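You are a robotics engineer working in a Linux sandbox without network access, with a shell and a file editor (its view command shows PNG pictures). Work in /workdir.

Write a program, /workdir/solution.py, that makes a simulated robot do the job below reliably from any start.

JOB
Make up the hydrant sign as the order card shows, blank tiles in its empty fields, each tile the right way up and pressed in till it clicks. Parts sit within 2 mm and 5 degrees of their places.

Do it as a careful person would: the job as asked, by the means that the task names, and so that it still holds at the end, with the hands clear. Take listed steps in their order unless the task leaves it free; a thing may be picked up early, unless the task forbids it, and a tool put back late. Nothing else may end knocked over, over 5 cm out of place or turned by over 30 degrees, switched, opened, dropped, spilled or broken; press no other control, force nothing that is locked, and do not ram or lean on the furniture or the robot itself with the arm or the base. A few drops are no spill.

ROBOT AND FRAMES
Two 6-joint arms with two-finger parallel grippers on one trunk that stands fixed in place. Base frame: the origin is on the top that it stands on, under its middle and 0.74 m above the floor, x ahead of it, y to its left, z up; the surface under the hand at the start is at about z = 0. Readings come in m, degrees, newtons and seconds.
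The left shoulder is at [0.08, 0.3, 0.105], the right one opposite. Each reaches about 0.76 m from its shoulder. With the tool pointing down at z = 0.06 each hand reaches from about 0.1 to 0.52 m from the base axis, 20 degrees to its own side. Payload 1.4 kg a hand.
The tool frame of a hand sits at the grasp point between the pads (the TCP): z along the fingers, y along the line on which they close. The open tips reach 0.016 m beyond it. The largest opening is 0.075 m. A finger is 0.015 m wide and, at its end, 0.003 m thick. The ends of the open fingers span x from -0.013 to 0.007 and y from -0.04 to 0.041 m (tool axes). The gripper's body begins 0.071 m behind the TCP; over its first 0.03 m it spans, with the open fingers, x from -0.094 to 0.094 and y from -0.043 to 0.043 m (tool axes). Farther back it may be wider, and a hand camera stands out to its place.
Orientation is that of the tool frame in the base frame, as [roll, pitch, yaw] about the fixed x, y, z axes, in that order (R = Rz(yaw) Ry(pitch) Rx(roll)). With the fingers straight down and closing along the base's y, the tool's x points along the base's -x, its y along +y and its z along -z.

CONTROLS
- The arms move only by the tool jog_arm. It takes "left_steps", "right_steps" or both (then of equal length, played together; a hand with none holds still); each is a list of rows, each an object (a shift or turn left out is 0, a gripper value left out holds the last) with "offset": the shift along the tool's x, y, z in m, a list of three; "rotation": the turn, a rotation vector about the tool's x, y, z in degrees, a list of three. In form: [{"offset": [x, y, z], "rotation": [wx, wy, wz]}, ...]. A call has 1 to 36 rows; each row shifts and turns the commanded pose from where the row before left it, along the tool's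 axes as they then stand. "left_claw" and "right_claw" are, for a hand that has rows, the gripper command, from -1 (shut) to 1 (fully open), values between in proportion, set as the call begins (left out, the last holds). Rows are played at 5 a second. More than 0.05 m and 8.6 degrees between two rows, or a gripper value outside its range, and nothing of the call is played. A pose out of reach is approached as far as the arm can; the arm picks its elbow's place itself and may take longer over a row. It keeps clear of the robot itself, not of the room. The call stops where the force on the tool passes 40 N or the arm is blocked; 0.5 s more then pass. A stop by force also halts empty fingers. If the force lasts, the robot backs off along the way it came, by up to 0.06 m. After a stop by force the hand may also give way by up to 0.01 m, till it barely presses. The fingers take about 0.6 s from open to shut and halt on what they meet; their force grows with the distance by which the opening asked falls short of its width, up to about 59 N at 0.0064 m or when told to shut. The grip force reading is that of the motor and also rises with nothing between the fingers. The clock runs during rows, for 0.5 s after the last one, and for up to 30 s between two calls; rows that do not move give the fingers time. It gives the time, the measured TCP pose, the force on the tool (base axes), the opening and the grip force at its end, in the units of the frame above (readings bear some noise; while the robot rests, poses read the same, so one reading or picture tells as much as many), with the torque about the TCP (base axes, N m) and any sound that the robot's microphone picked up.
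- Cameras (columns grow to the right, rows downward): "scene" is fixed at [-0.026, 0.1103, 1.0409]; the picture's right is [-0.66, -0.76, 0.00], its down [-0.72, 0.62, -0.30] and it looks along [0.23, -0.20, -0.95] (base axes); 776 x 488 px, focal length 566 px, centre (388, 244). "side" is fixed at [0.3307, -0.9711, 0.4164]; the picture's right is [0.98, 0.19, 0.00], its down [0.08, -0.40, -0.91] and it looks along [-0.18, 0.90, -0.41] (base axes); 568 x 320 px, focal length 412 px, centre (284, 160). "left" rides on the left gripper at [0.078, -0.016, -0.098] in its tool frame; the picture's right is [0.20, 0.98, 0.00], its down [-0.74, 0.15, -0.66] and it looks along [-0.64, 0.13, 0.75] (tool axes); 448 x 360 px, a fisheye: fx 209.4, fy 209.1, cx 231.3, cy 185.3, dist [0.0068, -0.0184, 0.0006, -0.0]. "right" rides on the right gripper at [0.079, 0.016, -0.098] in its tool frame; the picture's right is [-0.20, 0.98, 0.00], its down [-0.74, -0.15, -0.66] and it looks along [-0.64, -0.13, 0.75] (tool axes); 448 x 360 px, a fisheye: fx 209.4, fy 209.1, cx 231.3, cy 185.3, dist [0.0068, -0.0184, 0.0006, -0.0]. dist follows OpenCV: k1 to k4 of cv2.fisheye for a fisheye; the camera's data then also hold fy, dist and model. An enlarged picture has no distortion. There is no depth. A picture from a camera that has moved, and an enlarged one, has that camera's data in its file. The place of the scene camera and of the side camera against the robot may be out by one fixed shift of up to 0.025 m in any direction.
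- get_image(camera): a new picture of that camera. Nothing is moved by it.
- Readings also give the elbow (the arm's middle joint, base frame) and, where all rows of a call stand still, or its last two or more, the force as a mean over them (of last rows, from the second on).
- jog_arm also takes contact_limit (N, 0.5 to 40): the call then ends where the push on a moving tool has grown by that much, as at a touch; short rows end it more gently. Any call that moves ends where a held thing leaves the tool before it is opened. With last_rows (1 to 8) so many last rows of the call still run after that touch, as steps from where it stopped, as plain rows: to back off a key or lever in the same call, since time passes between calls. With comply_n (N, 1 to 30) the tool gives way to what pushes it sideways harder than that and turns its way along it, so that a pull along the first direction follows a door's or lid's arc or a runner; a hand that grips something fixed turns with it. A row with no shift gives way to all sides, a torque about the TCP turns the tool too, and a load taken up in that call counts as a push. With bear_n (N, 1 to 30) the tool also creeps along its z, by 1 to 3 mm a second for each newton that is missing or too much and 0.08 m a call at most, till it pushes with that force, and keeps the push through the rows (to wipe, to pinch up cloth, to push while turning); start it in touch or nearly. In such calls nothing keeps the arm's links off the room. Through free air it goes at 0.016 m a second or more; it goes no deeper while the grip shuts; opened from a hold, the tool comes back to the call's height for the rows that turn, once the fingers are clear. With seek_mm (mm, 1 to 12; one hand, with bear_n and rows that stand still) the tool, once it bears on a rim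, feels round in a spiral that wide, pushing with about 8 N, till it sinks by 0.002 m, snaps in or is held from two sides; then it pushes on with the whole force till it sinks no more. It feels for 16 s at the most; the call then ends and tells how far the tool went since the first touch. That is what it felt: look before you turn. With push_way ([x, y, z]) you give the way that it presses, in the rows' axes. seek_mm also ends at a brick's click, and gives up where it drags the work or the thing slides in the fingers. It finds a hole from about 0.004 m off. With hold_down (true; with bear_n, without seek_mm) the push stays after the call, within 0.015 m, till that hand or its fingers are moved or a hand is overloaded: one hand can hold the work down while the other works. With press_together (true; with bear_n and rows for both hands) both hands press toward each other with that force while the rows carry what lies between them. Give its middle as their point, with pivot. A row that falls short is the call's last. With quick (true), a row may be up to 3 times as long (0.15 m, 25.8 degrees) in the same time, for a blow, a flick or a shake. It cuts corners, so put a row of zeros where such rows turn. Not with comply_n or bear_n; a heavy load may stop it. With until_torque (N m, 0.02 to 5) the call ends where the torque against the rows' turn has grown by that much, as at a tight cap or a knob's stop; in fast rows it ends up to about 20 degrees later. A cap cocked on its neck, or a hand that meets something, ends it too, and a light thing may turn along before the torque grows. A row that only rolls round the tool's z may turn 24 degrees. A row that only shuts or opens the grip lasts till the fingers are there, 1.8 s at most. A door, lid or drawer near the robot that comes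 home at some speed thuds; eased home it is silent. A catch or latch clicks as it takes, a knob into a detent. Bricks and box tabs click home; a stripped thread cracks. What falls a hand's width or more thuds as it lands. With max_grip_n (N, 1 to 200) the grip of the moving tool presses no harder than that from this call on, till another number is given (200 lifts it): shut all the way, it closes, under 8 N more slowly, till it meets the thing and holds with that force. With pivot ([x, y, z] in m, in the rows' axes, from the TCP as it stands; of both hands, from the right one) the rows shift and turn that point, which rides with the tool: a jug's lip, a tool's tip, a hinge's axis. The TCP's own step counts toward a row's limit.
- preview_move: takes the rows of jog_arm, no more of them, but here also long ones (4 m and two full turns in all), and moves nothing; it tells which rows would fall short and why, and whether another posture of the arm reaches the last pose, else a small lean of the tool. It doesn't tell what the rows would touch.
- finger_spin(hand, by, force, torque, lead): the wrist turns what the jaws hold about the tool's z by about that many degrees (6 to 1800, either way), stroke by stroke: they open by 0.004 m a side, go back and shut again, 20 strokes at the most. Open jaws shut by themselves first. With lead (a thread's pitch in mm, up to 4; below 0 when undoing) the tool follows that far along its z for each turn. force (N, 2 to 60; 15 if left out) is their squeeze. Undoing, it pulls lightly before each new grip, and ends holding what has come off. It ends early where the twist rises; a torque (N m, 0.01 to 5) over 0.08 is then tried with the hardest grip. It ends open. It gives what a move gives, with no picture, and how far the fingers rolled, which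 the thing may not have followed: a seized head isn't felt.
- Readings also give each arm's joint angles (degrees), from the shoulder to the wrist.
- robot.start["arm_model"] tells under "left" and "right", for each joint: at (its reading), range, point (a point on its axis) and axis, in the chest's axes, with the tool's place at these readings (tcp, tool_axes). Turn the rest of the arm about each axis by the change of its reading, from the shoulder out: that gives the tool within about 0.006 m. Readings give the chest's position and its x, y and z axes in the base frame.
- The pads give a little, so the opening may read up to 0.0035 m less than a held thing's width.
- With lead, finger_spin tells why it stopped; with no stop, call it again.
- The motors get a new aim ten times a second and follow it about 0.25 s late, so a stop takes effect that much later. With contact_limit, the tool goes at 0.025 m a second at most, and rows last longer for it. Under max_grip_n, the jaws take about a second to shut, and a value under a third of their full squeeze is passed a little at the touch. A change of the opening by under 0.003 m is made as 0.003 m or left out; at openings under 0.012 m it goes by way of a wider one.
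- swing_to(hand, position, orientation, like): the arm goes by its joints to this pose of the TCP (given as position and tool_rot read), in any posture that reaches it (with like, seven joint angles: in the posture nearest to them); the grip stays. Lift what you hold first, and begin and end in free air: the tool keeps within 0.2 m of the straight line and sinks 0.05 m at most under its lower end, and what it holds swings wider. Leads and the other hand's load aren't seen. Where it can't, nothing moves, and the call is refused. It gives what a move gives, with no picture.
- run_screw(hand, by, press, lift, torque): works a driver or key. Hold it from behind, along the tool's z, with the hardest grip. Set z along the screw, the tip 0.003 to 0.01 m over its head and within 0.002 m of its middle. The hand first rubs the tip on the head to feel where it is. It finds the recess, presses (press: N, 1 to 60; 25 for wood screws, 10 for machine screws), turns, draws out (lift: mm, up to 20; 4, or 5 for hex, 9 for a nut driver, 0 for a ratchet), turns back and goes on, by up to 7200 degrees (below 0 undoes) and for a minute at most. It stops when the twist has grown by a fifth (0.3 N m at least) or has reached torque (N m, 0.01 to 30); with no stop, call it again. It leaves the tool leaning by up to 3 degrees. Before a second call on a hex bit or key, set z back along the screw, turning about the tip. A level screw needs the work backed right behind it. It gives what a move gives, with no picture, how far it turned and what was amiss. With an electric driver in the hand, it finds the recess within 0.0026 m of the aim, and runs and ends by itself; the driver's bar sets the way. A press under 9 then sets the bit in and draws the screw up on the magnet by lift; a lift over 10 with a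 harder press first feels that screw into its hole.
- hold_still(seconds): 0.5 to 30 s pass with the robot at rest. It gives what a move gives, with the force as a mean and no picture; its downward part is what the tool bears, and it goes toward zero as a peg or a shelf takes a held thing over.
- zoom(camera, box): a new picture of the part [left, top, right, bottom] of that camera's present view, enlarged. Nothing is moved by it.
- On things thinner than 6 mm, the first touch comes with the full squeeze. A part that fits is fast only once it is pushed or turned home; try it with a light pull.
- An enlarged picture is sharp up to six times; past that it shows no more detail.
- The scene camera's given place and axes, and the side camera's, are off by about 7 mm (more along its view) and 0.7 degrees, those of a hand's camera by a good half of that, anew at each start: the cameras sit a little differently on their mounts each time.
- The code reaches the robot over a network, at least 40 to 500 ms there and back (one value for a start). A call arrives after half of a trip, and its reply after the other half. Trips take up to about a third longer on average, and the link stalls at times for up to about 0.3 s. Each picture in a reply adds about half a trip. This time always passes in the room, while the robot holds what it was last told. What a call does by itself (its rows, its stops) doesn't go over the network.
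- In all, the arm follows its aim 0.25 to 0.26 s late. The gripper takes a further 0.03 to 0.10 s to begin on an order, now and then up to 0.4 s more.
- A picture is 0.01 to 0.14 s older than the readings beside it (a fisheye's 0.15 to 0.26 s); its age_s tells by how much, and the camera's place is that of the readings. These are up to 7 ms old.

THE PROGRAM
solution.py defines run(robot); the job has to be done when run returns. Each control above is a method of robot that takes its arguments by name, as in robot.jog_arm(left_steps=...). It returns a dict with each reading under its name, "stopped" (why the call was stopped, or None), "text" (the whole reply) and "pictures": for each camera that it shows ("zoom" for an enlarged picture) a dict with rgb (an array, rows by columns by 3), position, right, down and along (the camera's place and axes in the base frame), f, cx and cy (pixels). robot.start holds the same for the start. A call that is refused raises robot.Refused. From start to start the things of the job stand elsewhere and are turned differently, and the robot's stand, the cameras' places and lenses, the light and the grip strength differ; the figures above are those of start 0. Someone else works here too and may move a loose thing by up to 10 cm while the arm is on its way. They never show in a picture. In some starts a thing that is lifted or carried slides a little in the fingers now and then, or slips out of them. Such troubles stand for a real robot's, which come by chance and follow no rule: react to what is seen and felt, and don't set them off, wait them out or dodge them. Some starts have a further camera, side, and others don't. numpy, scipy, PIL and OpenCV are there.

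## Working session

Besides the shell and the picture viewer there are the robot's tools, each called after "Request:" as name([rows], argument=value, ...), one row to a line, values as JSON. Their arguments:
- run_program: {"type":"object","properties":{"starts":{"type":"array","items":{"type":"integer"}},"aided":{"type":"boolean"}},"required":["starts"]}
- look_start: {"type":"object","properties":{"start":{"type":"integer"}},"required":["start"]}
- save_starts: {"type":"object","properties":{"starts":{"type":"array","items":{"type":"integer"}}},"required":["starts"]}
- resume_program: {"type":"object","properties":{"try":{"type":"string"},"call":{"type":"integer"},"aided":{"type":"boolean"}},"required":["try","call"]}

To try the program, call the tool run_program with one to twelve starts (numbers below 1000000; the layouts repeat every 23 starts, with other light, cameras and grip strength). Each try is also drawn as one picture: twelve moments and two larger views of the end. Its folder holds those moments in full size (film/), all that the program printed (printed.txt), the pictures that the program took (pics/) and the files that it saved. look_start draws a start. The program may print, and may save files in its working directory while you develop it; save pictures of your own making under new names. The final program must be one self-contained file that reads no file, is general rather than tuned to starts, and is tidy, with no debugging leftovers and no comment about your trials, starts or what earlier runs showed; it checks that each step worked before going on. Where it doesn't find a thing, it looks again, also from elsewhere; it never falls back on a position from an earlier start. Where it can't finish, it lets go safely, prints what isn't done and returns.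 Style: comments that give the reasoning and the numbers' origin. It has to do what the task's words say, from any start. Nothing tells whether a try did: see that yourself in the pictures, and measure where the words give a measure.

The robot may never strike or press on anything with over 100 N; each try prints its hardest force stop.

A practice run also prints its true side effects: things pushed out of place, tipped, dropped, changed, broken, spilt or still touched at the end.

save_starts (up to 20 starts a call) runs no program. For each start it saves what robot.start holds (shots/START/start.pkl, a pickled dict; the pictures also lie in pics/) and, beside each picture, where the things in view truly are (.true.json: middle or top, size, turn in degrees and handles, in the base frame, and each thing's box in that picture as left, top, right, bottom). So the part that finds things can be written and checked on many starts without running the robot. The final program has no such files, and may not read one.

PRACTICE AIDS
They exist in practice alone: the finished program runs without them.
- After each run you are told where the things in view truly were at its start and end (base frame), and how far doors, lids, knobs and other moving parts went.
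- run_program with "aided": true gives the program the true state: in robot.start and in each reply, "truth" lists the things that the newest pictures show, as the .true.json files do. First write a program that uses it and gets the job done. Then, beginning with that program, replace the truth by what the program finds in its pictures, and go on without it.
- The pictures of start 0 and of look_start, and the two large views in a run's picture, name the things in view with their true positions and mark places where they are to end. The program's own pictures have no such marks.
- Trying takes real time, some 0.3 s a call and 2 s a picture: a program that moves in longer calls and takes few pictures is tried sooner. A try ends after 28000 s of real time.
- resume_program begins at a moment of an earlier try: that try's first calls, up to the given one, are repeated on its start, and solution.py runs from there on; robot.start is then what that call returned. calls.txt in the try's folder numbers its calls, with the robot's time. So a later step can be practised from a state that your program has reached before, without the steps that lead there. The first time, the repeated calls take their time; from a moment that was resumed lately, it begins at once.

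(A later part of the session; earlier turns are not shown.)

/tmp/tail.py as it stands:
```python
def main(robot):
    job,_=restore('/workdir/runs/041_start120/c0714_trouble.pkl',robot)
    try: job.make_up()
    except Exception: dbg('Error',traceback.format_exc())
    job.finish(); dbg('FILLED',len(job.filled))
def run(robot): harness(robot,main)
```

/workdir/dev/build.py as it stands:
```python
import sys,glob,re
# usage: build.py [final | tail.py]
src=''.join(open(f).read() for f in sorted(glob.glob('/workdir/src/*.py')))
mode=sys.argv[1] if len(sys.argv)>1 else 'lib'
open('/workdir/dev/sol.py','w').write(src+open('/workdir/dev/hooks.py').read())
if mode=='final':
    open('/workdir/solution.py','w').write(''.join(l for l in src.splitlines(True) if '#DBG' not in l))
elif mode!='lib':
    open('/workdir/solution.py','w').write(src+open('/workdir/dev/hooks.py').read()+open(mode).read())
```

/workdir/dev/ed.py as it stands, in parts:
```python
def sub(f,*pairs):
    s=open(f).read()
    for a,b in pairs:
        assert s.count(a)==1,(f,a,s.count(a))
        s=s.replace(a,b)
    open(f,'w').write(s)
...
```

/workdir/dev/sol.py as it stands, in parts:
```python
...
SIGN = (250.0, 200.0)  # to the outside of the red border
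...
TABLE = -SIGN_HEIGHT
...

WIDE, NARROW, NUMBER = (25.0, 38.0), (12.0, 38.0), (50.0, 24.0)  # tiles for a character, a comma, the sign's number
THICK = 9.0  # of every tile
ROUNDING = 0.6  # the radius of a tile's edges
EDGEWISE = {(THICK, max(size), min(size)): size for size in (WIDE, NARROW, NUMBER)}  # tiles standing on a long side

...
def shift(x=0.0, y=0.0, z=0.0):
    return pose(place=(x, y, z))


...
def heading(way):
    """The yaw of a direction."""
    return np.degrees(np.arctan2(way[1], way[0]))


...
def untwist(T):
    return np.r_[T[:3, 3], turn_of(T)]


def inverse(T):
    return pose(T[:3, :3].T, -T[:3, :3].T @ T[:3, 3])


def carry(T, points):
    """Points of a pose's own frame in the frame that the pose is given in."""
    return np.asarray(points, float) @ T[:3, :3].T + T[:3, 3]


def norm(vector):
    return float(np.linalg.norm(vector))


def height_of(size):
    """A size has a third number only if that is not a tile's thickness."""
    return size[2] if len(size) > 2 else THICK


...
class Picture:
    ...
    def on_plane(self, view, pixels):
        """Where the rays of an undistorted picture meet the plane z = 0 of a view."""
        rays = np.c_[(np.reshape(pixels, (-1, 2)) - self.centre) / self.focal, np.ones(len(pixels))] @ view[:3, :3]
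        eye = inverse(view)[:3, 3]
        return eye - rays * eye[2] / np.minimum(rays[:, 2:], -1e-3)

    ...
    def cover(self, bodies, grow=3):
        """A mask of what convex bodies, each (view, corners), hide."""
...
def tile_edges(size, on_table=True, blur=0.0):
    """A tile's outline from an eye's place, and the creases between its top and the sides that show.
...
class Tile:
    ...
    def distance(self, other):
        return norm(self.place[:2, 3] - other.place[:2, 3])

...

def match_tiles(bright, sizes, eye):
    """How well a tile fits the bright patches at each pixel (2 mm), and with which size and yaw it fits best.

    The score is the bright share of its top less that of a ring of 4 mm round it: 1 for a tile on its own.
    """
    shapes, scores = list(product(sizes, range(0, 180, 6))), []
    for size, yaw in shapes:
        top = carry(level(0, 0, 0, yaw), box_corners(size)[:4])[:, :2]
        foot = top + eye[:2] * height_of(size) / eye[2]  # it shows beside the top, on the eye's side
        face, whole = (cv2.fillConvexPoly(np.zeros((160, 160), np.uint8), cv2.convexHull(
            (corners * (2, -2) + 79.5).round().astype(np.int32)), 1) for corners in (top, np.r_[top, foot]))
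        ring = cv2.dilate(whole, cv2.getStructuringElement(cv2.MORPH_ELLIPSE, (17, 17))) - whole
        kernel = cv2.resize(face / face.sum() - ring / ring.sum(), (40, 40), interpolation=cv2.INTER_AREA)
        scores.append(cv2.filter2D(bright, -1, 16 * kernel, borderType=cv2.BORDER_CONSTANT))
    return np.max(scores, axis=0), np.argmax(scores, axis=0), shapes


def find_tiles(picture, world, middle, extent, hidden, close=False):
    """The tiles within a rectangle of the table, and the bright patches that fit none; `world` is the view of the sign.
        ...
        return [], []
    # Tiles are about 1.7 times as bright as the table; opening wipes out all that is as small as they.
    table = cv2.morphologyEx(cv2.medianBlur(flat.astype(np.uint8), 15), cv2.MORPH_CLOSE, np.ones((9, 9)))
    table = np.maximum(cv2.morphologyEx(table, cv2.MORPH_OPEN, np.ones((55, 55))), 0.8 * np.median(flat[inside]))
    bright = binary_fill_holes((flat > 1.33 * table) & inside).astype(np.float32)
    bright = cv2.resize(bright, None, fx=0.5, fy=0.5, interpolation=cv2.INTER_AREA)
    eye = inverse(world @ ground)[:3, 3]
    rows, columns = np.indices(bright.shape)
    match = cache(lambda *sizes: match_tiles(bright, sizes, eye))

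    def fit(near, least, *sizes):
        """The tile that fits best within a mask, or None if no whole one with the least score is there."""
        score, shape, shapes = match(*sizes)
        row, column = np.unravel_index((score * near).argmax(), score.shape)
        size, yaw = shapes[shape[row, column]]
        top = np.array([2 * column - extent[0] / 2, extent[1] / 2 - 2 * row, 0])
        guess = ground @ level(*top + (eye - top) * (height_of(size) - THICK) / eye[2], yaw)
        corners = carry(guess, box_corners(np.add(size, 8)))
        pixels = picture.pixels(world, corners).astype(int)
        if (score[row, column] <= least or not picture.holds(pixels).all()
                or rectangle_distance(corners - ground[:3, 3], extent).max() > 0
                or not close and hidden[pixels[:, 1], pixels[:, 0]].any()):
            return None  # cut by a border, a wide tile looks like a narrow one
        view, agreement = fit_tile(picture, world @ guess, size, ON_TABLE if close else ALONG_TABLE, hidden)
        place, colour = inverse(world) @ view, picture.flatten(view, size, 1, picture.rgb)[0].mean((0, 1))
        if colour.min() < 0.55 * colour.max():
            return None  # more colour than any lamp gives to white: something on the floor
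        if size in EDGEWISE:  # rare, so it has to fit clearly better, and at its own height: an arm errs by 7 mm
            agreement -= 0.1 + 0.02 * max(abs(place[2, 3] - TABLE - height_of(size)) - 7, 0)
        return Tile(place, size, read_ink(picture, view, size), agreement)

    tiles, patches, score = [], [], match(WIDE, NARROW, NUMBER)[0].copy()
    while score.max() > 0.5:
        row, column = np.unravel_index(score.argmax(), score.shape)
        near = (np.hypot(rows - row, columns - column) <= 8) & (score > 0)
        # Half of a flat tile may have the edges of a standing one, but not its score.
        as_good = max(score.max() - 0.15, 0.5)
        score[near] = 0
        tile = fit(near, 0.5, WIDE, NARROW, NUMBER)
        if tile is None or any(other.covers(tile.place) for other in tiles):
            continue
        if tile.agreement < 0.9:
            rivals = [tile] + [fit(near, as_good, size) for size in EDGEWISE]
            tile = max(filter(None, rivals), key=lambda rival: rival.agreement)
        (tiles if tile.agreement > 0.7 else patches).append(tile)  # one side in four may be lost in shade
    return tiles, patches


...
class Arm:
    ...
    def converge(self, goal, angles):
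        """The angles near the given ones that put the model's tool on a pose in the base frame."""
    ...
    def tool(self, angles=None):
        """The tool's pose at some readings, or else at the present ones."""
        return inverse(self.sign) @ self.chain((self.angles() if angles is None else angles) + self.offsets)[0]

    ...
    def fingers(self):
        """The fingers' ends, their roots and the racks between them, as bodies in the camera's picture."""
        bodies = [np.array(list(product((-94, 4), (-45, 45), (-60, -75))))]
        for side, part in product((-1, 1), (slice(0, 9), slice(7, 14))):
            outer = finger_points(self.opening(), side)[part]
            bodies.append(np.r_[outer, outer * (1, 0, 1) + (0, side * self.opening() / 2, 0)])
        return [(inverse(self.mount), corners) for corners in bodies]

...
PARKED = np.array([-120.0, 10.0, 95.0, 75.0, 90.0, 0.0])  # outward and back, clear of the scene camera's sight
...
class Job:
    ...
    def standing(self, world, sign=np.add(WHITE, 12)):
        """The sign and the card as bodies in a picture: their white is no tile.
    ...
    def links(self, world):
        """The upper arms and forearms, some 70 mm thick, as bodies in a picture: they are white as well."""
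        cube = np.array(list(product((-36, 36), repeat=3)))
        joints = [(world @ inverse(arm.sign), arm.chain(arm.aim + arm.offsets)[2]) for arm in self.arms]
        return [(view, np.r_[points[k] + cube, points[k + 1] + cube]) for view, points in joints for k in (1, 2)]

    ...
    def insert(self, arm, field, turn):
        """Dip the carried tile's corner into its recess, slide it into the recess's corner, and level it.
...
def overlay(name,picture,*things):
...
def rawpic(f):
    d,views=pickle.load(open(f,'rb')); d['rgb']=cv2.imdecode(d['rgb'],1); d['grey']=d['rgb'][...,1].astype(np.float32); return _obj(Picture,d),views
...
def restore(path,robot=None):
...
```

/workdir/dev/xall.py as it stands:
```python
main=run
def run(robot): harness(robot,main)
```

View /workdir/view/m.jpg

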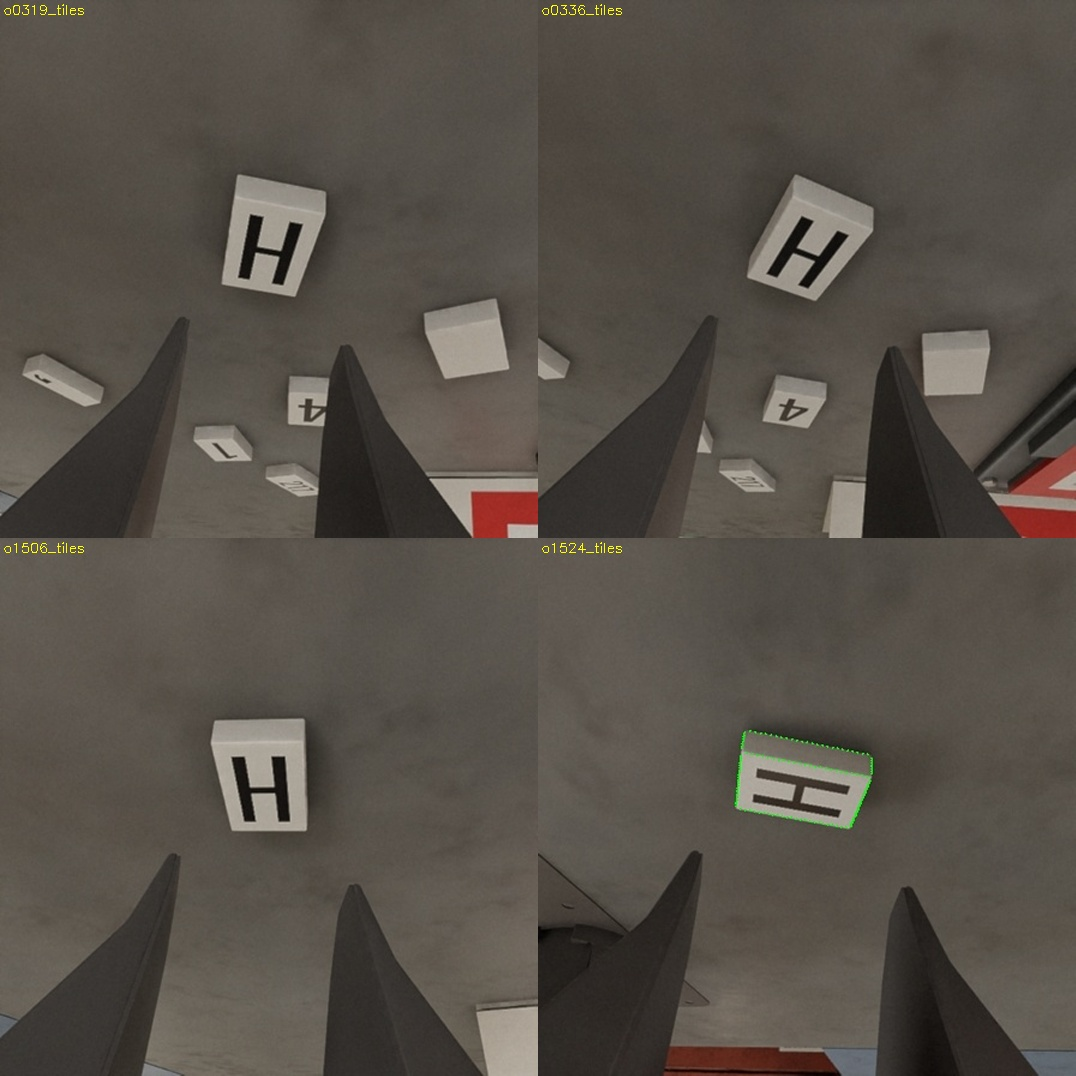

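```bash
cd /workdir && cat > dev/t61.py <<'EOF'
from sol import *
import sol, sys
d=sys.argv[1]; ims=[]
for n in sys.argv[2:]:
    job=restore(f'{d}/c{n}_trouble.pkl')[0]; arm=job.working
    picture,_=rawpic(f'{d}/r{n}_tiles.pkl')
    angles = arm.angles(picture.camera @ inverse(arm.given_mount)); world=inverse(arm.tool(angles) @ arm.mount)
    tile=min(job.loose,key=lambda t:norm(t.place[:2,3]-arm.tool()[:2,3]))
    hidden = picture.cover(arm.fingers() + job.standing(world, SIGN), 4)
    om=sol.match_tiles; of=sol.fit_tile
    def m(bright,sizes,eye):
        r=om(bright,sizes,eye); k=r[0].argmax(); print('  match',sizes,r[0].max(),r[2][r[1].ravel()[k]],np.unravel_index(k,bright.shape),'eye',eye); ims.append(cv2.resize(cv2.cvtColor((bright*255).astype(np.uint8),8),(400,400),interpolation=0)) if len(sizes)>1 else 0; return r
    def f(p,guess,size,*a):
        r=of(p,guess,size,*a); print('  fit',size,r[1],untwist(inverse(world)@guess),untwist(inverse(world)@r[0])); ims.append(cv2.resize(overlay('x',picture,(guess,tile_edges(size)),(r[0],tile_edges(size))),(400,400))); return r
    sol.match_tiles=m; sol.fit_tile=f
    found,patches=find_tiles(picture, world, tile.place[:2, 3], (160, 160), hidden, True)
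    print(n,len(found),len(patches))
    sol.match_tiles=om; sol.fit_tile=of
while len(ims)%4: ims.append(0*ims[0])
cv2.imwrite('view/m.jpg',np.vstack([np.hstack(ims[i:i+4]) for i in range(0,len(ims),4)]))
EOF
python3 dev/build.py lib; python3 dev/t61.py runs/044_start126 0319 0336 1506
```

```text
  match ((25.0, 38.0), (12.0, 38.0), (50.0, 24.0)) 0.8872427 ((25.0, 38.0), 12) (np.int64(9), np.int64(11)) eye [ -33.99 -110.9   110.31]
  fit (50.0, 24.0) 0.5294117647058824 [264.85 -97.59  -7.3   -0.    -0.    66.  ] [266.7  -96.81  -9.79  -0.03   0.    66.75]
  match ((9.0, 38.0, 25.0),) 0.7663295 ((9.0, 38.0, 25.0), 48) (np.int64(7), np.int64(10)) eye [ -33.99 -110.9   110.31]
  match ((9.0, 38.0, 12.0),) 0.69059217 ((9.0, 38.0, 12.0), 18) (np.int64(9), np.int64(7)) eye [ -33.99 -110.9   110.31]
  match ((9.0, 50.0, 24.0),) 0.6753204 ((9.0, 50.0, 24.0), 132) (np.int64(37), np.int64(42)) eye [ -33.99 -110.9   110.31]
  fit (12.0, 38.0) 0.203125 [ 260.85 -113.59   -7.3    -0.     -0.     42.  ] [ 262.94 -117.18   -5.09    0.     -0.     45.92]
  fit (9.0, 38.0, 25.0) 0.11875 [ 252.5  -126.51    8.7     0.      0.    108.  ] [ 253.97 -118.14    2.76    0.     -0.    117.21]
  fit (9.0, 38.0, 12.0) 0.14473684210526316 [ 259.92 -116.33   -4.3    -0.     -0.     36.  ] [ 262.17 -112.51   -7.64    0.      0.     35.74]
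0319 0 2
  match ((25.0, 38.0), (12.0, 38.0), (50.0, 24.0)) 0.886932 ((25.0, 38.0), 18) (np.int64(9), np.int64(10)) eye [  -5.09 -116.88  111.83]
  fit (50.0, 24.0) 0.5986842105263158 [262.85 -97.59  -7.3    0.     0.    66.  ] [264.27 -94.83 -11.14  -0.04   0.01  66.75]
  match ((9.0, 38.0, 25.0),) 0.7639954 ((9.0, 38.0, 25.0), 54) (np.int64(6), np.int64(9)) eye [  -5.09 -116.88  111.83]
  fit (9.0, 38.0, 25.0) 0.18269230769230768 [ 261.83 -116.88    8.7    -0.     -0.    108.  ] [ 261.85 -110.95    3.34    0.     -0.    106.74]
  match ((9.0, 38.0, 12.0),) 0.68380415 ((9.0, 38.0, 12.0), 18) (np.int64(9), np.int64(6)) eye [  -5.09 -116.88  111.83]
  match ((9.0, 50.0, 24.0),) 0.7021181 ((9.0, 50.0, 24.0), 132) (np.int64(37), np.int64(41)) eye [  -5.09 -116.88  111.83]
  fit (12.0, 38.0) 0.18125 [ 258.85 -113.59   -7.3    -0.      0.     48.  ] [ 260.5  -108.31  -13.37    0.     -0.     48.73]
  fit (9.0, 38.0, 25.0) 0.17763157894736842 [ 258.41 -128.88    8.7     0.      0.     42.  ] [ 261.73 -130.22    7.46    0.     -0.01   48.08]
  fit (9.0, 38.0, 12.0) 0.2 [ 258.77 -116.45   -4.3     0.      0.     42.  ] [ 260.25 -113.79   -8.04    0.01   -0.01   47.95]
0336 0 2
  match ((25.0, 38.0), (12.0, 38.0), (50.0, 24.0)) 0.8550736 ((50.0, 24.0), 66) (np.int64(38), np.int64(43)) eye [-61.28 -97.34 109.46]
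  fit (50.0, 24.0) 0.5546875 [266.85 -99.59  -7.3    0.     0.    66.  ] [266.89 -97.15 -10.32  -0.03   0.01  66.73]
  match ((9.0, 38.0, 25.0),) 0.70042056 ((9.0, 38.0, 25.0), 114) (np.int64(41), np.int64(42)) eye [-61.28 -97.34 109.46]
  match ((9.0, 38.0, 12.0),) 0.6063422 ((9.0, 38.0, 12.0), 156) (np.int64(35), np.int64(40)) eye [-61.28 -97.34 109.46]
  match ((9.0, 50.0, 24.0),) 0.64761096 ((9.0, 50.0, 24.0), 0) (np.int64(38), np.int64(43)) eye [-61.28 -97.34 109.46]
  fit (12.0, 38.0) 0.18421052631578946 [ 258.85 -113.59   -7.3     0.     -0.     90.  ] [ 257.25 -110.81  -10.04    0.     -0.     87.95]
  fit (9.0, 38.0, 25.0) 0.21153846153846154 [ 250.19 -126.35    8.7    -0.      0.     96.  ] [ 241.89 -129.34   13.16    0.     -0.01   84.94]
  fit (9.0, 38.0, 12.0) 0.19736842105263158 [ 257.23 -115.98   -4.3    -0.      0.     96.  ] [ 256.87 -112.95   -7.24    0.     -0.01   91.21]
1506 0 2
```

View /workdir/view/m.jpg

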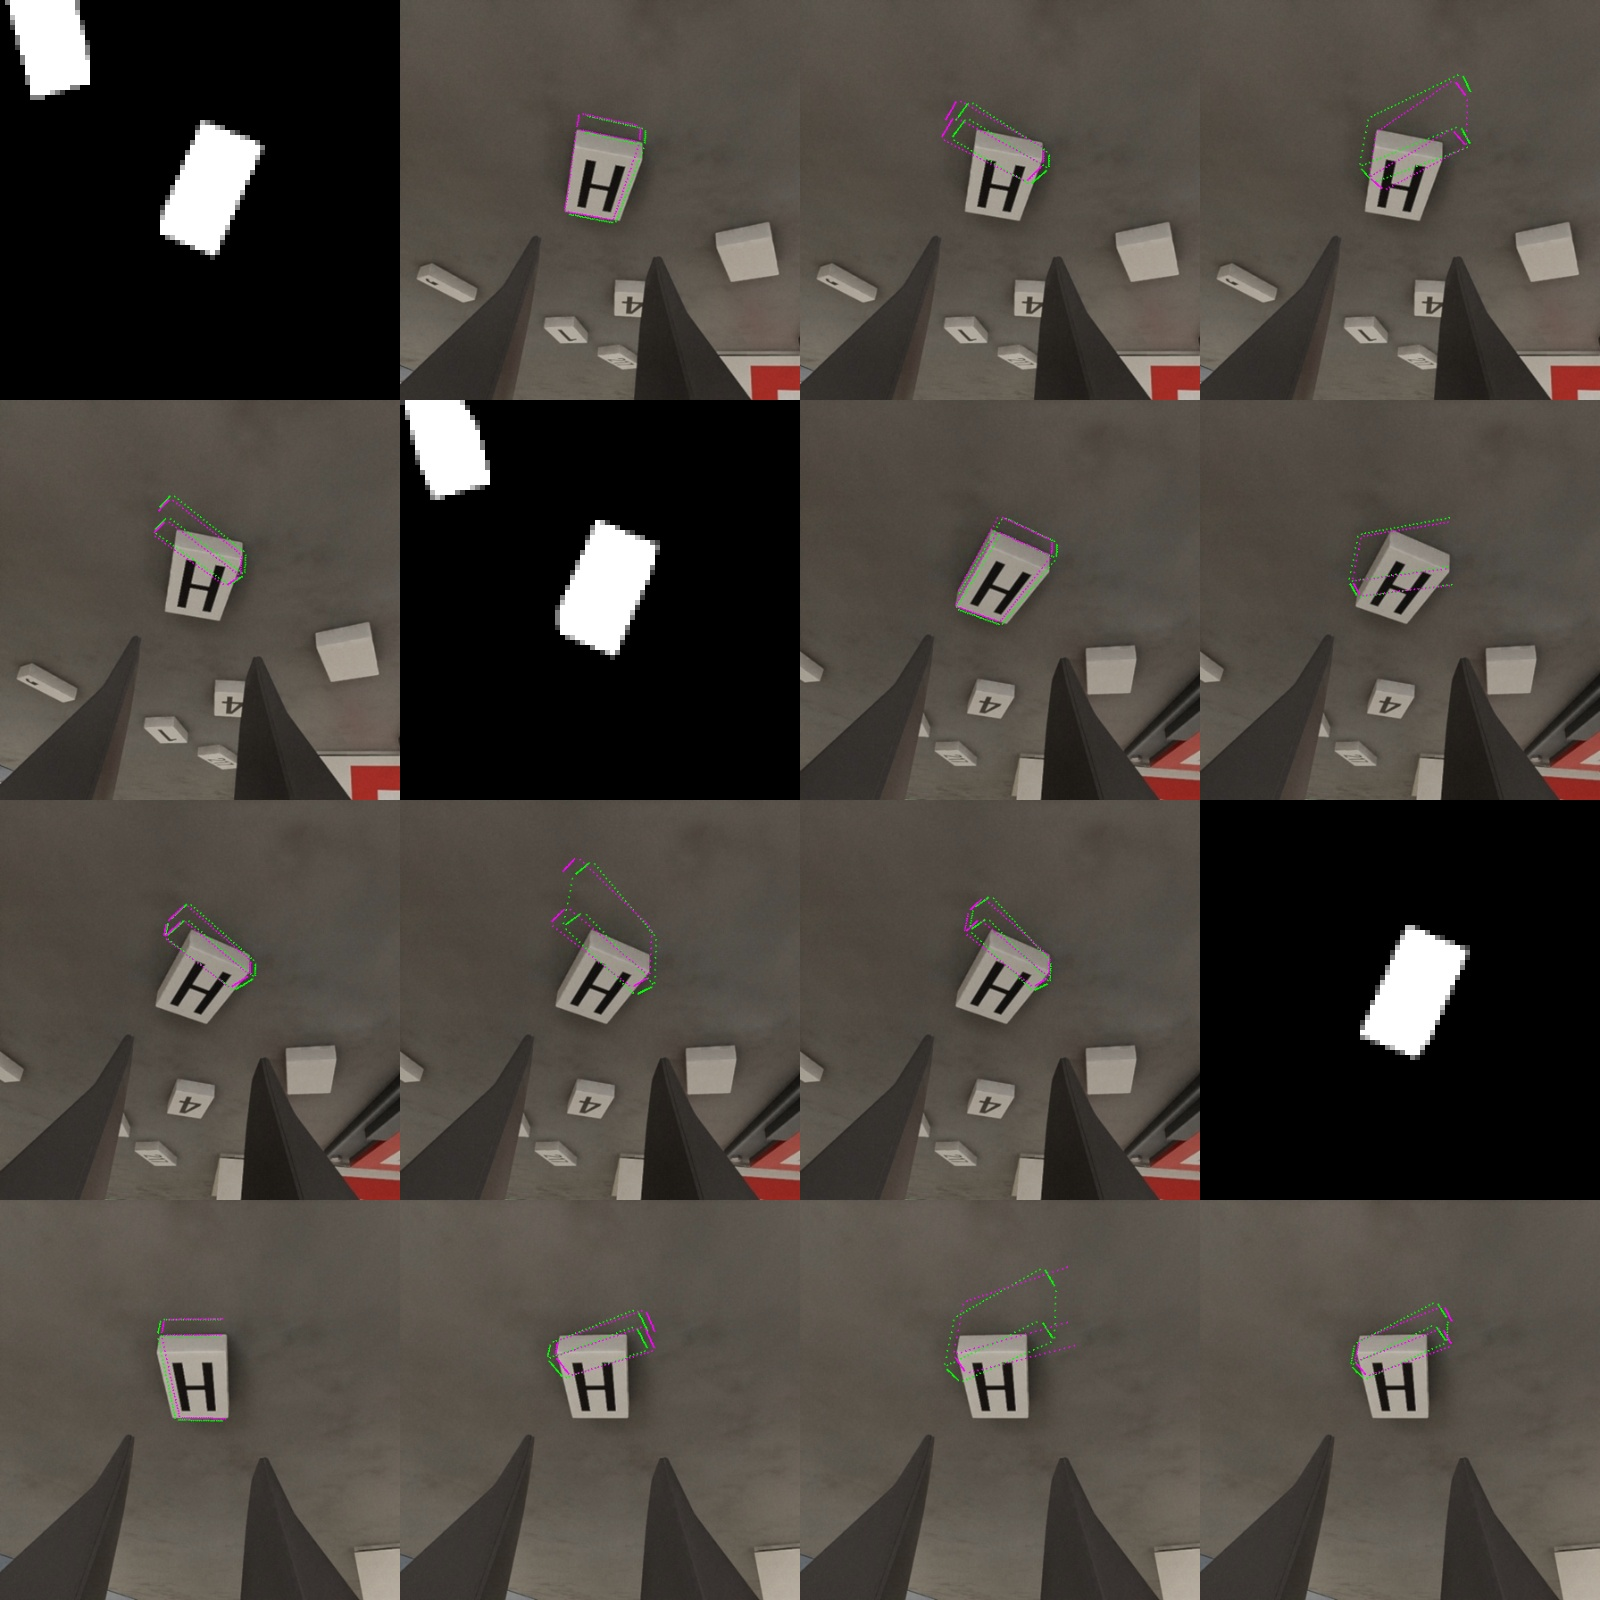

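```bash
cd /workdir && cp dev/sol.py dev/sol_old.py && cat > /tmp/e.py <<'EOF'
import sys; sys.path.insert(0,'dev')
from ed import *
sub('src/20_vision.py',
('''def match_tiles(bright, sizes, eye):
    """How well a tile fits the bright patches at each pixel (2 mm), and with which size and yaw it fits best.
''','''def match_tile(bright, size, eye):
    """How well a tile fits the bright patches at each pixel (2 mm), and with which yaw it fits best.
'''),
('''    shapes, scores = list(product(sizes, range(0, 180, 6))), []
    for size, yaw in shapes:
''','''    yaws, scores = np.arange(0, 180, 6), []
    for yaw in yaws:
'''),
("    return np.max(scores, axis=0), np.argmax(scores, axis=0), shapes\n","    return np.max(scores, axis=0), yaws[np.argmax(scores, axis=0)]\n"),
("    match = cache(lambda *sizes: match_tiles(bright, sizes, eye))\n","    match = cache(lambda size: match_tile(bright, size, eye))\n"),
('''    def fit(near, least, *sizes):
''','''    def fit(near, least, size):
'''),
('''        score, shape, shapes = match(*sizes)
''','''        score, yaws = match(size)
'''),
('''        size, yaw = shapes[shape[row, column]]
''',''),
("(height_of(size) - THICK) / eye[2], yaw)","(height_of(size) - THICK) / eye[2], yaws[row, column])"),
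('''    tiles, patches, score = [], [], match(WIDE, NARROW, NUMBER)[0].copy()
''','''    tiles, patches, score = [], [], np.max([match(size)[0] for size in FLAT], axis=0)
'''),
('''        tile = fit(near, 0.5, WIDE, NARROW, NUMBER)
''','''        likeliest, *sizes = sorted(FLAT, key=lambda size: -match(size)[0][row, column])
        tile = fit(near, 0.5, likeliest)
'''),
('''        if tile.agreement < 0.9:
            rivals = [tile] + [fit(near, as_good, size) for size in EDGEWISE]
''','''        if tile.agreement < 0.9:  # seen aslant, a tile's top and side together look like a longer tile
            rivals = [tile] + [fit(near, as_good, size) for size in (*sizes, *EDGEWISE)]
'''))
sub('src/00_head.py',
('''WIDE, NARROW, NUMBER = (25.0, 38.0), (12.0, 38.0), (50.0, 24.0)  # tiles for a character, a comma, the sign's number
''','''FLAT = WIDE, NARROW, NUMBER = (25.0, 38.0), (12.0, 38.0), (50.0, 24.0)  # tiles for a character, a comma, the number
'''),
("size for size in (WIDE, NARROW, NUMBER)}","size for size in FLAT}"))
EOF
python3 /tmp/e.py; python3 dev/build.py lib; awk 'length>120 && !/#DBG/' src/*.py
cat > dev/t62.py <<'EOF'
# old against new find_tiles on stored pictures
import sys,glob,os
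import sol as N, sol_old as O
from sol import *
tot=diff=0
for d in sys.argv[1:]:
    cks=sorted(glob.glob(d+'/c*.pkl'))
    for f in sorted(glob.glob(d+'/r*_tiles.pkl')+glob.glob(d+'/r*_search.pkl')+glob.glob(d+'/r*_survey.pkl')):
        n=int(os.path.basename(f)[1:5]); ck=[c for c in cks if int(os.path.basename(c)[1:5])<=n] or cks[:1]
        job=restore(ck[-1])[0]; picture,views=rawpic(f)
        if 'survey' in f:
            if n>400: continue
            world=job.scene_view
            for a in job.arms: a.aim=PARKED
            ground=picture.on_plane(world@shift(z=TABLE),[(0,0),(picture.width,0),(picture.width,picture.height),(0,picture.height)])
            reach=carry(job.base,[(0,-750,0),(620,750,0)]); low=np.maximum(ground[:,:2].min(0),reach[:,:2].min(0)); high=np.minimum(ground[:,:2].max(0),reach[:,:2].max(0))
            args=(world,(low+high)/2,2*((high-low)//2),picture.cover(job.standing(world)+job.links(world)))
        else:
            best=None
            for arm in job.arms:
                a=arm.converge(picture.camera@inverse(arm.given_mount),np.r_[arm.axes[0,2]*heading(picture.camera[:3,3]-arm.points[0]),10,100,70,90,0])
                if a is None: continue
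                w=inverse(arm.tool(a)@arm.mount); e=abs((inverse(w)@views[0])[2,3]+7.3) if views else 0
                side=(picture.camera[1,3]>0)==(arm.name=='left')
                if best is None or (e,not side)<best[0]: best=((e,not side),arm,w,a)
            if best is None: continue
            _,arm,world,a=best; arm.reply=dict(arm.reply); arm.reply[arm.name+'_width']=0.075 if 'search' in f else 0.045
            if 'search' in f:
                middle = picture.on_plane(world @ shift(z=TABLE), [(picture.width / 2, picture.height / 2)])[0]
                args=(world,middle,(440,440),picture.cover(arm.fingers()+job.standing(world),4))
            else:
                t=arm.tool(a); middle=(t[:3,3]+t[:3,2]*(t[2,3]+7)/-t[2,2]*0.5)[:2]
                args=(world,middle,(160,160),picture.cover(arm.fingers()+job.standing(world,SIGN),4),True)
        r=[M.find_tiles(picture,*args)[0] for M in (O,N)]
        s=[sorted((t.size,tuple(t.place[:2,3].round().tolist()),round(float(t.agreement),2)) for t in x) for x in r]
        tot+=1
        if s[0]!=s[1]: diff+=1; print(f,'OLD',[x for x in s[0] if x not in s[1]],'NEW',[x for x in s[1] if x not in s[0]],flush=True)
print(tot,diff)
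EOF
(timeout 560 python3 dev/t62.py runs/044_start12[2-6] > /tmp/a.txt 2>&1 &  timeout 560 python3 dev/t62.py runs/044_start12[7-9] runs/044_start1[34]* > /tmp/b.txt 2>&1; wait); cut -c1-250 /tmp/a.txt /tmp/b.txt
```

```text
runs/044_start126/r0376_search.pkl OLD [((50.0, 24.0), (-228.0, 163.0), 0.75)] NEW [((25.0, 38.0), (-226.0, 159.0), 1.0)]
runs/044_start126/r0424_search.pkl OLD [((50.0, 24.0), (269.0, 8.0), 0.74)] NEW [((25.0, 38.0), (268.0, 3.0), 1.0)]
runs/044_start126/r0428_search.pkl OLD [] NEW [((25.0, 38.0), (265.0, 9.0), 1.0)]
runs/044_start126/r0847_search.pkl OLD [((50.0, 24.0), (-227.0, 163.0), 0.75)] NEW [((25.0, 38.0), (-227.0, 161.0), 0.77)]
runs/044_start126/r0986_search.pkl OLD [] NEW [((25.0, 38.0), (-236.0, 135.0), 0.74)]
316 5
runs/044_start132/r0151_search.pkl OLD [((50.0, 24.0), (279.0, -6.0), 0.73)] NEW [((25.0, 38.0), (278.0, -11.0), 1.0)]
runs/044_start132/r0159_search.pkl OLD [((50.0, 24.0), (214.0, -25.0), 0.74)] NEW [((25.0, 38.0), (215.0, -30.0), 1.0)]
runs/044_start132/r0173_search.pkl OLD [] NEW [((25.0, 38.0), (212.0, -29.0), 1.0)]
runs/044_start132/r0303_search.pkl OLD [((50.0, 24.0), (-191.0, -5.0), 0.74)] NEW [((25.0, 38.0), (-191.0, -10.0), 1.0)]
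310 4
```

```bash
cd /workdir && cat > dev/t63.py <<'EOF'
from sol import *
import sys,glob,os,re
for d in sys.argv[1:]:
  for line in open(d+'/out.txt'):
    if 'TROUBLE' in line and 'not where it was seen' in line:
        n='%04d'%int(line[1:].split()[0])
        if not os.path.exists(f'{d}/r{n}_tiles.pkl'): continue
        try: job=restore(f'{d}/c{n}_trouble.pkl')[0]
        except Exception as e: continue
        arm=job.working
        picture,_=rawpic(f'{d}/r{n}_tiles.pkl')
        angles = arm.angles(picture.camera @ inverse(arm.given_mount)); world=inverse(arm.tool(angles) @ arm.mount)
        tile=min(job.loose,key=lambda t:norm(t.place[:2,3]-arm.tool()[:2,3]))
        hidden = picture.cover(arm.fingers() + job.standing(world, SIGN), 4)
        found,patches=find_tiles(picture, world, tile.place[:2, 3], (160, 160), hidden, True)
        print(d[5:],n,tile.size,[(round(tile.distance(t)),t.size,round(float(t.agreement),2)) for t in found],'patches',[(round(tile.distance(t)),t.size,round(float(t.agreement),2)) for t in patches])
EOF
python3 dev/t63.py runs/044_* runs/037_* runs/036_* runs/035_* 2>&1 | cut -c1-220; for s in 127 130; do grep -B14 -E "do not settle|does not go into" runs/044_start$s/out.txt | grep -v creep | cut -c1-200; done; grep -B6 "has shifted" runs/044_start128/out.txt | grep -v creep | cut -c1-200
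```

```text
044_start123 0239 (25.0, 38.0) [] patches []
044_start126 0319 (25.0, 38.0) [(3, (25.0, 38.0), 1.0)] patches []
044_start126 0336 (25.0, 38.0) [(2, (25.0, 38.0), 0.99)] patches []
044_start126 1506 (25.0, 38.0) [(3, (25.0, 38.0), 1.0)] patches []
044_start129 0176 (12.0, 38.0) [] patches []
044_start143 0300 (25.0, 38.0) [] patches []
037_start107 0611 (25.0, 38.0) [] patches []
037_start109 0283 (12.0, 38.0) [] patches [(7, (12.0, 38.0), 0.67)]
037_start109 0800 (25.0, 38.0) [] patches []
037_start114 0236 (25.0, 38.0) [] patches []
035_start88 0247 (12.0, 38.0) [] patches []
[692 1044s] nearmoved [ 0.11 -0.15 -0.56  0.01  0.1  -0.07]
[692 1044s] near -0.32 1.0 place [-191.88  -56.31   -2.62   -0.3     0.8    44.62] off [-1.15  0.38 -1.39  0.07 -0.19  0.29]
[695 1047s] nearmoved [ 0.06 -0.01  0.12  0.01  0.1  -0.02]
[695 1047s] near 0.1 1.0 place [-191.83  -56.27   -2.5    -0.33    0.89   44.6 ] off [-0.93  0.51 -1.39 -0.13 -0.32  0.07]
[698 1051s] nearmoved [-0.    0.23  0.58  0.01  0.08  0.1 ]
[698 1051s] near 0.52 1.0 place [-191.99  -56.11   -1.92   -0.36    0.97   44.7 ] off [-0.98  0.25  1.46  0.21 -0.07  0.  ]
[701 1054s] nearmoved [ 0.03 -0.06 -0.79  0.    0.06 -0.02]
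[701 1054s] near 0.08 1.0 place [-191.94  -56.14   -2.72   -0.38    1.03   44.68] off [-1.14  0.43  1.75  0.2  -0.06  0.03]
[704 1058s] nearmoved [-1.   -0.26  0.03  0.    0.06  0.04]
[704 1058s] near -0.45 1.0 place [-192.47  -57.03   -2.67   -0.4     1.09   44.72] off [-0.84  0.55  1.69  0.06 -0.1   0.05]
[704 1058s] TROUBLE <run_path>.Trouble: the fingers do not settle beside a tile
[627 1066s] held 0.89 37.1 [ -3.66   0.04 -10.67   0.04   1.77   0.09] moved [-0.    0.    0.03  0.02  0.02  0.03]
[627 1066s] hover [-1.54  3.38  3.11  0.66  0.34  0.04]
[629 1068s] locate 1.0 1 [ 0.25 -0.21  0.24 -0.07 -0.04  0.09] F [-0.04  0.16  0.63]
[629 1068s] held 0.97 37.1 [ -3.69   0.04 -10.63   0.03   1.87   0.07] moved [-0.02  0.    0.07  0.    0.11  0.01]
[629 1068s] hover [ 0.67  0.38  0.36 -0.05  0.11 -0.03]
[631 1075s] locate 1.0 1 [-1.88  2.03  0.89 -0.25 -0.23 -0.25] F [4.91 2.07 5.9 ]
[631 1075s] flat 9 [-2.31 -6.22  0.16 -2.28  1.71 -1.03]
[634 1080s] locate 1.0 1 [ 0.45 -1.05  0.22  0.15  0.02  0.2 ] F [-0.91  0.88  0.15]
[634 1080s] held 0.98 37.1 [ -3.73   0.04 -10.61   0.03   1.83   0.07] moved [-0.07 -0.    0.09  0.    0.08  0.01]
[634 1080s] hover [ 0.47  0.12 -0.86 -0.46  0.25 -0.11]
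[636 1087s] locate 1.0 1 [-1.18 -0.48  0.83  0.09 -0.19  0.05] F [ 3.38 -3.22  5.4 ]
[636 1087s] flat 9 [-9.16  9.11  1.06  1.51  2.6   0.32]
[637 1089s] TROUBLE <run_path>.Trouble: a tile does not go into its recess
[684 956s] nearmoved [-0.09 -0.07 -0.39  0.03 -0.01  0.03]
[684 956s] near 0.0 0.99 place [-235.33  -67.25   -3.87    0.04   -0.01   44.18] off [-0.39  0.09  2.92  0.1   0.12 -0.02]
[687 960s] nearmoved [ 0.25 -0.23 -0.28  0.01  0.03 -0.  ]
[687 960s] near -0.88 1.0 place [-235.    -67.24   -4.15    0.04    0.02   44.18] off [ 1.05  1.09 -1.04 -0.19 -0.   -0.22]
[690 963s] held 0.88 37.0 [  0.8    0.21  -8.98  -2.24   0.04 179.89] moved [ 0.25 -0.21  1.68  0.02  1.42 -0.09]
[690 963s] TROUBLE <run_path>.Trouble: a tile has shifted in the fingers
```

```bash
cd /workdir && awk -F'[[ ]' '$2>=596 && $2<=700' runs/044_start130/out.txt | grep -vE "creep|nearmoved|preview" | cut -c1-170 | head -70; grep -B3 -A6 "no tile for" runs/044_start130/out.txt | cut -c1-200
```

```text
[598 1015s] seen 1.0 [-0.09  4.52  3.77  0.    0.02  0.9 ] (25.0, 38.0) rise 0.0
[601 1020s] near 0.0 1.0 place [-188.97  -67.54   -4.49   -0.08    0.14   45.89] off [ 0.53  0.91  2.22  0.14 -0.15  0.12]
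[604 1025s] near -0.67 1.0 place [-189.18  -67.66   -4.55   -0.16    0.28   45.87] off [ 1.51  0.91  0.18 -0.03  0.15 -0.25]
[607 1029s] held 0.59 37.1 [ -3.66   0.04 -10.7    0.03   1.76   0.06] moved [-2.15  0.04  1.19  0.03  1.9   0.06]
[611 1036s] locate 1.0 1 [ 0.64 -0.42  0.34 -0.08 -0.08  0.17] F [-0.09  0.13  0.55]
[611 1036s] held 0.9 37.1 [ -3.66   0.04 -10.65   0.03   1.85   0.07] moved [-0.    0.    0.05  0.    0.09  0.  ]
[611 1036s] hover [ 1.24  0.69 -1.11 -0.1  -0.13 -0.06]
[613 1043s] locate 1.0 1 [-1.83  1.81  0.72 -0.31 -0.26 -0.24] F [3.01 1.98 3.8 ]
[613 1043s] flat 9 [-2.39 -8.26  0.26 -2.49  1.76 -1.22]
[616 1048s] locate 1.0 1 [ 0.37 -0.68 -0.13  0.13  0.03  0.09] F [-1.01  1.01  0.18]
[616 1048s] held 0.71 37.1 [ -3.68   0.04 -10.66   0.03   1.72   0.06] moved [-0.02 -0.    0.05 -0.   -0.03 -0.  ]
[616 1048s] hover [ 3.22  0.52 -2.57 -0.46 -0.29 -0.39]
[618 1050s] locate 1.0 1 [-0.98  0.09 -0.16  0.13 -0.05 -0.09] F [ 0.28 -0.11 -0.86]
[618 1050s] held 0.95 37.1 [ -3.72   0.04 -10.62   0.03   1.82   0.07] moved [-0.06 -0.    0.09  0.    0.06  0.01]
[618 1050s] hover [ 0.75  2.83  0.88  0.04  0.19 -0.14]
[620 1052s] locate 1.0 1 [-0.8   0.26 -0.05  0.09 -0.03 -0.06] F [-0.4   0.74 -0.05]
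[620 1052s] held 0.97 37.1 [ -3.72   0.04 -10.62   0.03   1.84   0.07] moved [-0.06 -0.    0.08  0.    0.08  0.01]
[620 1052s] hover [ 0.46  1.38 -0.45  0.14  0.31  0.04]
[622 1060s] locate 1.0 1 [-0.55 -0.98  0.65  0.16 -0.11  0.14] F [ 1.38 -3.71  4.1 ]
[622 1060s] flat 9 [-14.99  11.03   1.65   2.53   3.5    0.79]
[625 1064s] locate 1.0 1 [ 0.96 -0.02 -0.15 -0.12 -0.05  0.16] F [-0.08  0.46 -0.45]
[625 1064s] held 0.67 37.1 [ -3.63   0.04 -10.7    0.03   1.79   0.06] moved [ 0.03 -0.    0.   -0.    0.03 -0.  ]
[625 1064s] hover [ 2.85 -2.17 -0.39 -0.28 -0.72  0.15]
[627 1066s] locate 1.0 1 [ 0.75 -0.48  0.1  -0.07 -0.04  0.19] F [ 0.51 -0.91 -0.38]
[627 1066s] held 0.89 37.1 [ -3.66   0.04 -10.67   0.04   1.77   0.09] moved [-0.    0.    0.03  0.02  0.02  0.03]
[627 1066s] hover [-1.54  3.38  3.11  0.66  0.34  0.04]
[629 1068s] locate 1.0 1 [ 0.25 -0.21  0.24 -0.07 -0.04  0.09] F [-0.04  0.16  0.63]
[629 1068s] held 0.97 37.1 [ -3.69   0.04 -10.63   0.03   1.87   0.07] moved [-0.02  0.    0.07  0.    0.11  0.01]
[629 1068s] hover [ 0.67  0.38  0.36 -0.05  0.11 -0.03]
[631 1075s] locate 1.0 1 [-1.88  2.03  0.89 -0.25 -0.23 -0.25] F [4.91 2.07 5.9 ]
[631 1075s] flat 9 [-2.31 -6.22  0.16 -2.28  1.71 -1.03]
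[634 1080s] locate 1.0 1 [ 0.45 -1.05  0.22  0.15  0.02  0.2 ] F [-0.91  0.88  0.15]
[634 1080s] held 0.98 37.1 [ -3.73   0.04 -10.61   0.03   1.83   0.07] moved [-0.07 -0.    0.09  0.    0.08  0.01]
[634 1080s] hover [ 0.47  0.12 -0.86 -0.46  0.25 -0.11]
[636 1087s] locate 1.0 1 [-1.18 -0.48  0.83  0.09 -0.19  0.05] F [ 3.38 -3.22  5.4 ]
[636 1087s] flat 9 [-9.16  9.11  1.06  1.51  2.6   0.32]
[637 1089s] TROUBLE <run_path>.Trouble: a tile does not go into its recess
[637 1089s] checkpoint trouble
[641 1096s] put [-2.29  0.31 -1.68 -0.11  0.44  0.01] [0.14 0.19 5.52]
[656 1110s] survey []
[657 1110s] strays 0.4 0.37
[657 1110s] STRAY 0.4 [  11.24 -114.09    2.66   26.88    0.16    0.69] set()
[657 1110s] PLAN left (25.0, 38.0) [-220.23 -175.36   -7.3    -0.     -0.    168.62] 90 [ 0.  0. 90.] [-166.34 -172.36   -7.3     0.      0.      0.  ]
[664 1135s] seen 1.0 [-1.02  2.32 -2.69 -0.02 -0.   -0.06] (25.0, 38.0) rise 0.0
[668 1140s] near 0.0 1.0 place [-218.51 -177.99  -10.89    0.05    0.27  168.37] off [ 1.19 -0.03  0.35 -0.4   0.04  0.33]
[674 1159s] put [-1.93 -1.62 -2.53 -0.46  0.34  0.12] [-0.01 -0.46  4.33]
[677 1164s] PLAN right (25.0, 38.0) [  10.57 -151.67   -7.3     0.      0.      0.01] 0 [0. 0. 0.] (12, 0)
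[687 1192s] seen 1.0 [ 2.54  1.44  2.26 -0.    0.03 -0.19] (25.0, 38.0) rise 0.0
[690 1197s] near 0.0 0.99 place [  13.49 -150.1    -5.8    -0.01    0.18   -0.62] off [ 0.76  0.12  0.29 -0.04 -0.06  0.23]
[693 1201s] held 1.0 37.1 [ -0.74   0.17 -11.54   0.03   1.4    0.01] moved [0.02 0.17 0.45 0.03 1.34 0.01]
[697 1207s] locate 1.0 1 [ 1.1   0.98  0.25 -0.09  0.25 -0.13] F [ 0.38 -0.1   0.27]
[697 1207s] held 0.83 37.1 [ -0.76   0.2  -11.55   0.05   1.21   0.04] moved [-0.02  0.02 -0.01  0.02 -0.2   0.03]
[697 1207s] hover [-1.22  1.23  0.03  0.26  0.24 -0.15]
[699 1214s] locate 1.0 1 [ 3.17  2.06  0.66 -0.5   0.55  0.21] F [-3.68  3.72  4.3 ]
[699 1214s] flat 12 [ 0.27 -0.23  1.16 -0.03 -0.18  0.03]
[855 1491s]    * jog_arm {'heard': 'snap'}
[855 1491s] press 26 [-0.3  0.2 25. ]
[860 1502s] checkpoint set16
[860 1502s] TROUBLE <run_path>.Trouble: no tile for an open field is in reach
[860 1502s] checkpoint trouble
[869 1502s] survey []
[869 1502s] PLAN right (25.0, 38.0) [-168.28 -173.98   -7.3     0.      0.      0.12] 0 [0. 0. 0.] (9, 0)
[875 1522s] seen 1.0 [-5.33 -0.02  4.25 -0.    0.04 -0.17] (25.0, 38.0) rise 0.0
[877 1527s] creep [ 78.87  43.32  62.05  74.48  89.35 -13.24] move [ 0.1   0.93  3.81 -4.15  0.06  0.2 ] used [ 0.3   0.66  0.09 -0.16  0.    0.3 ] lag [ 0.12  0.9   0.08 -0.1   0.09  0.31] miss [-0.8
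[878 1527s] nearmoved [-0.57 -0.81 -0.87 -0.03  0.17 -0.03]
```

```bash
cd /workdir && python3 dev/build.py dev/xall.py
```

```text
(no output)
```

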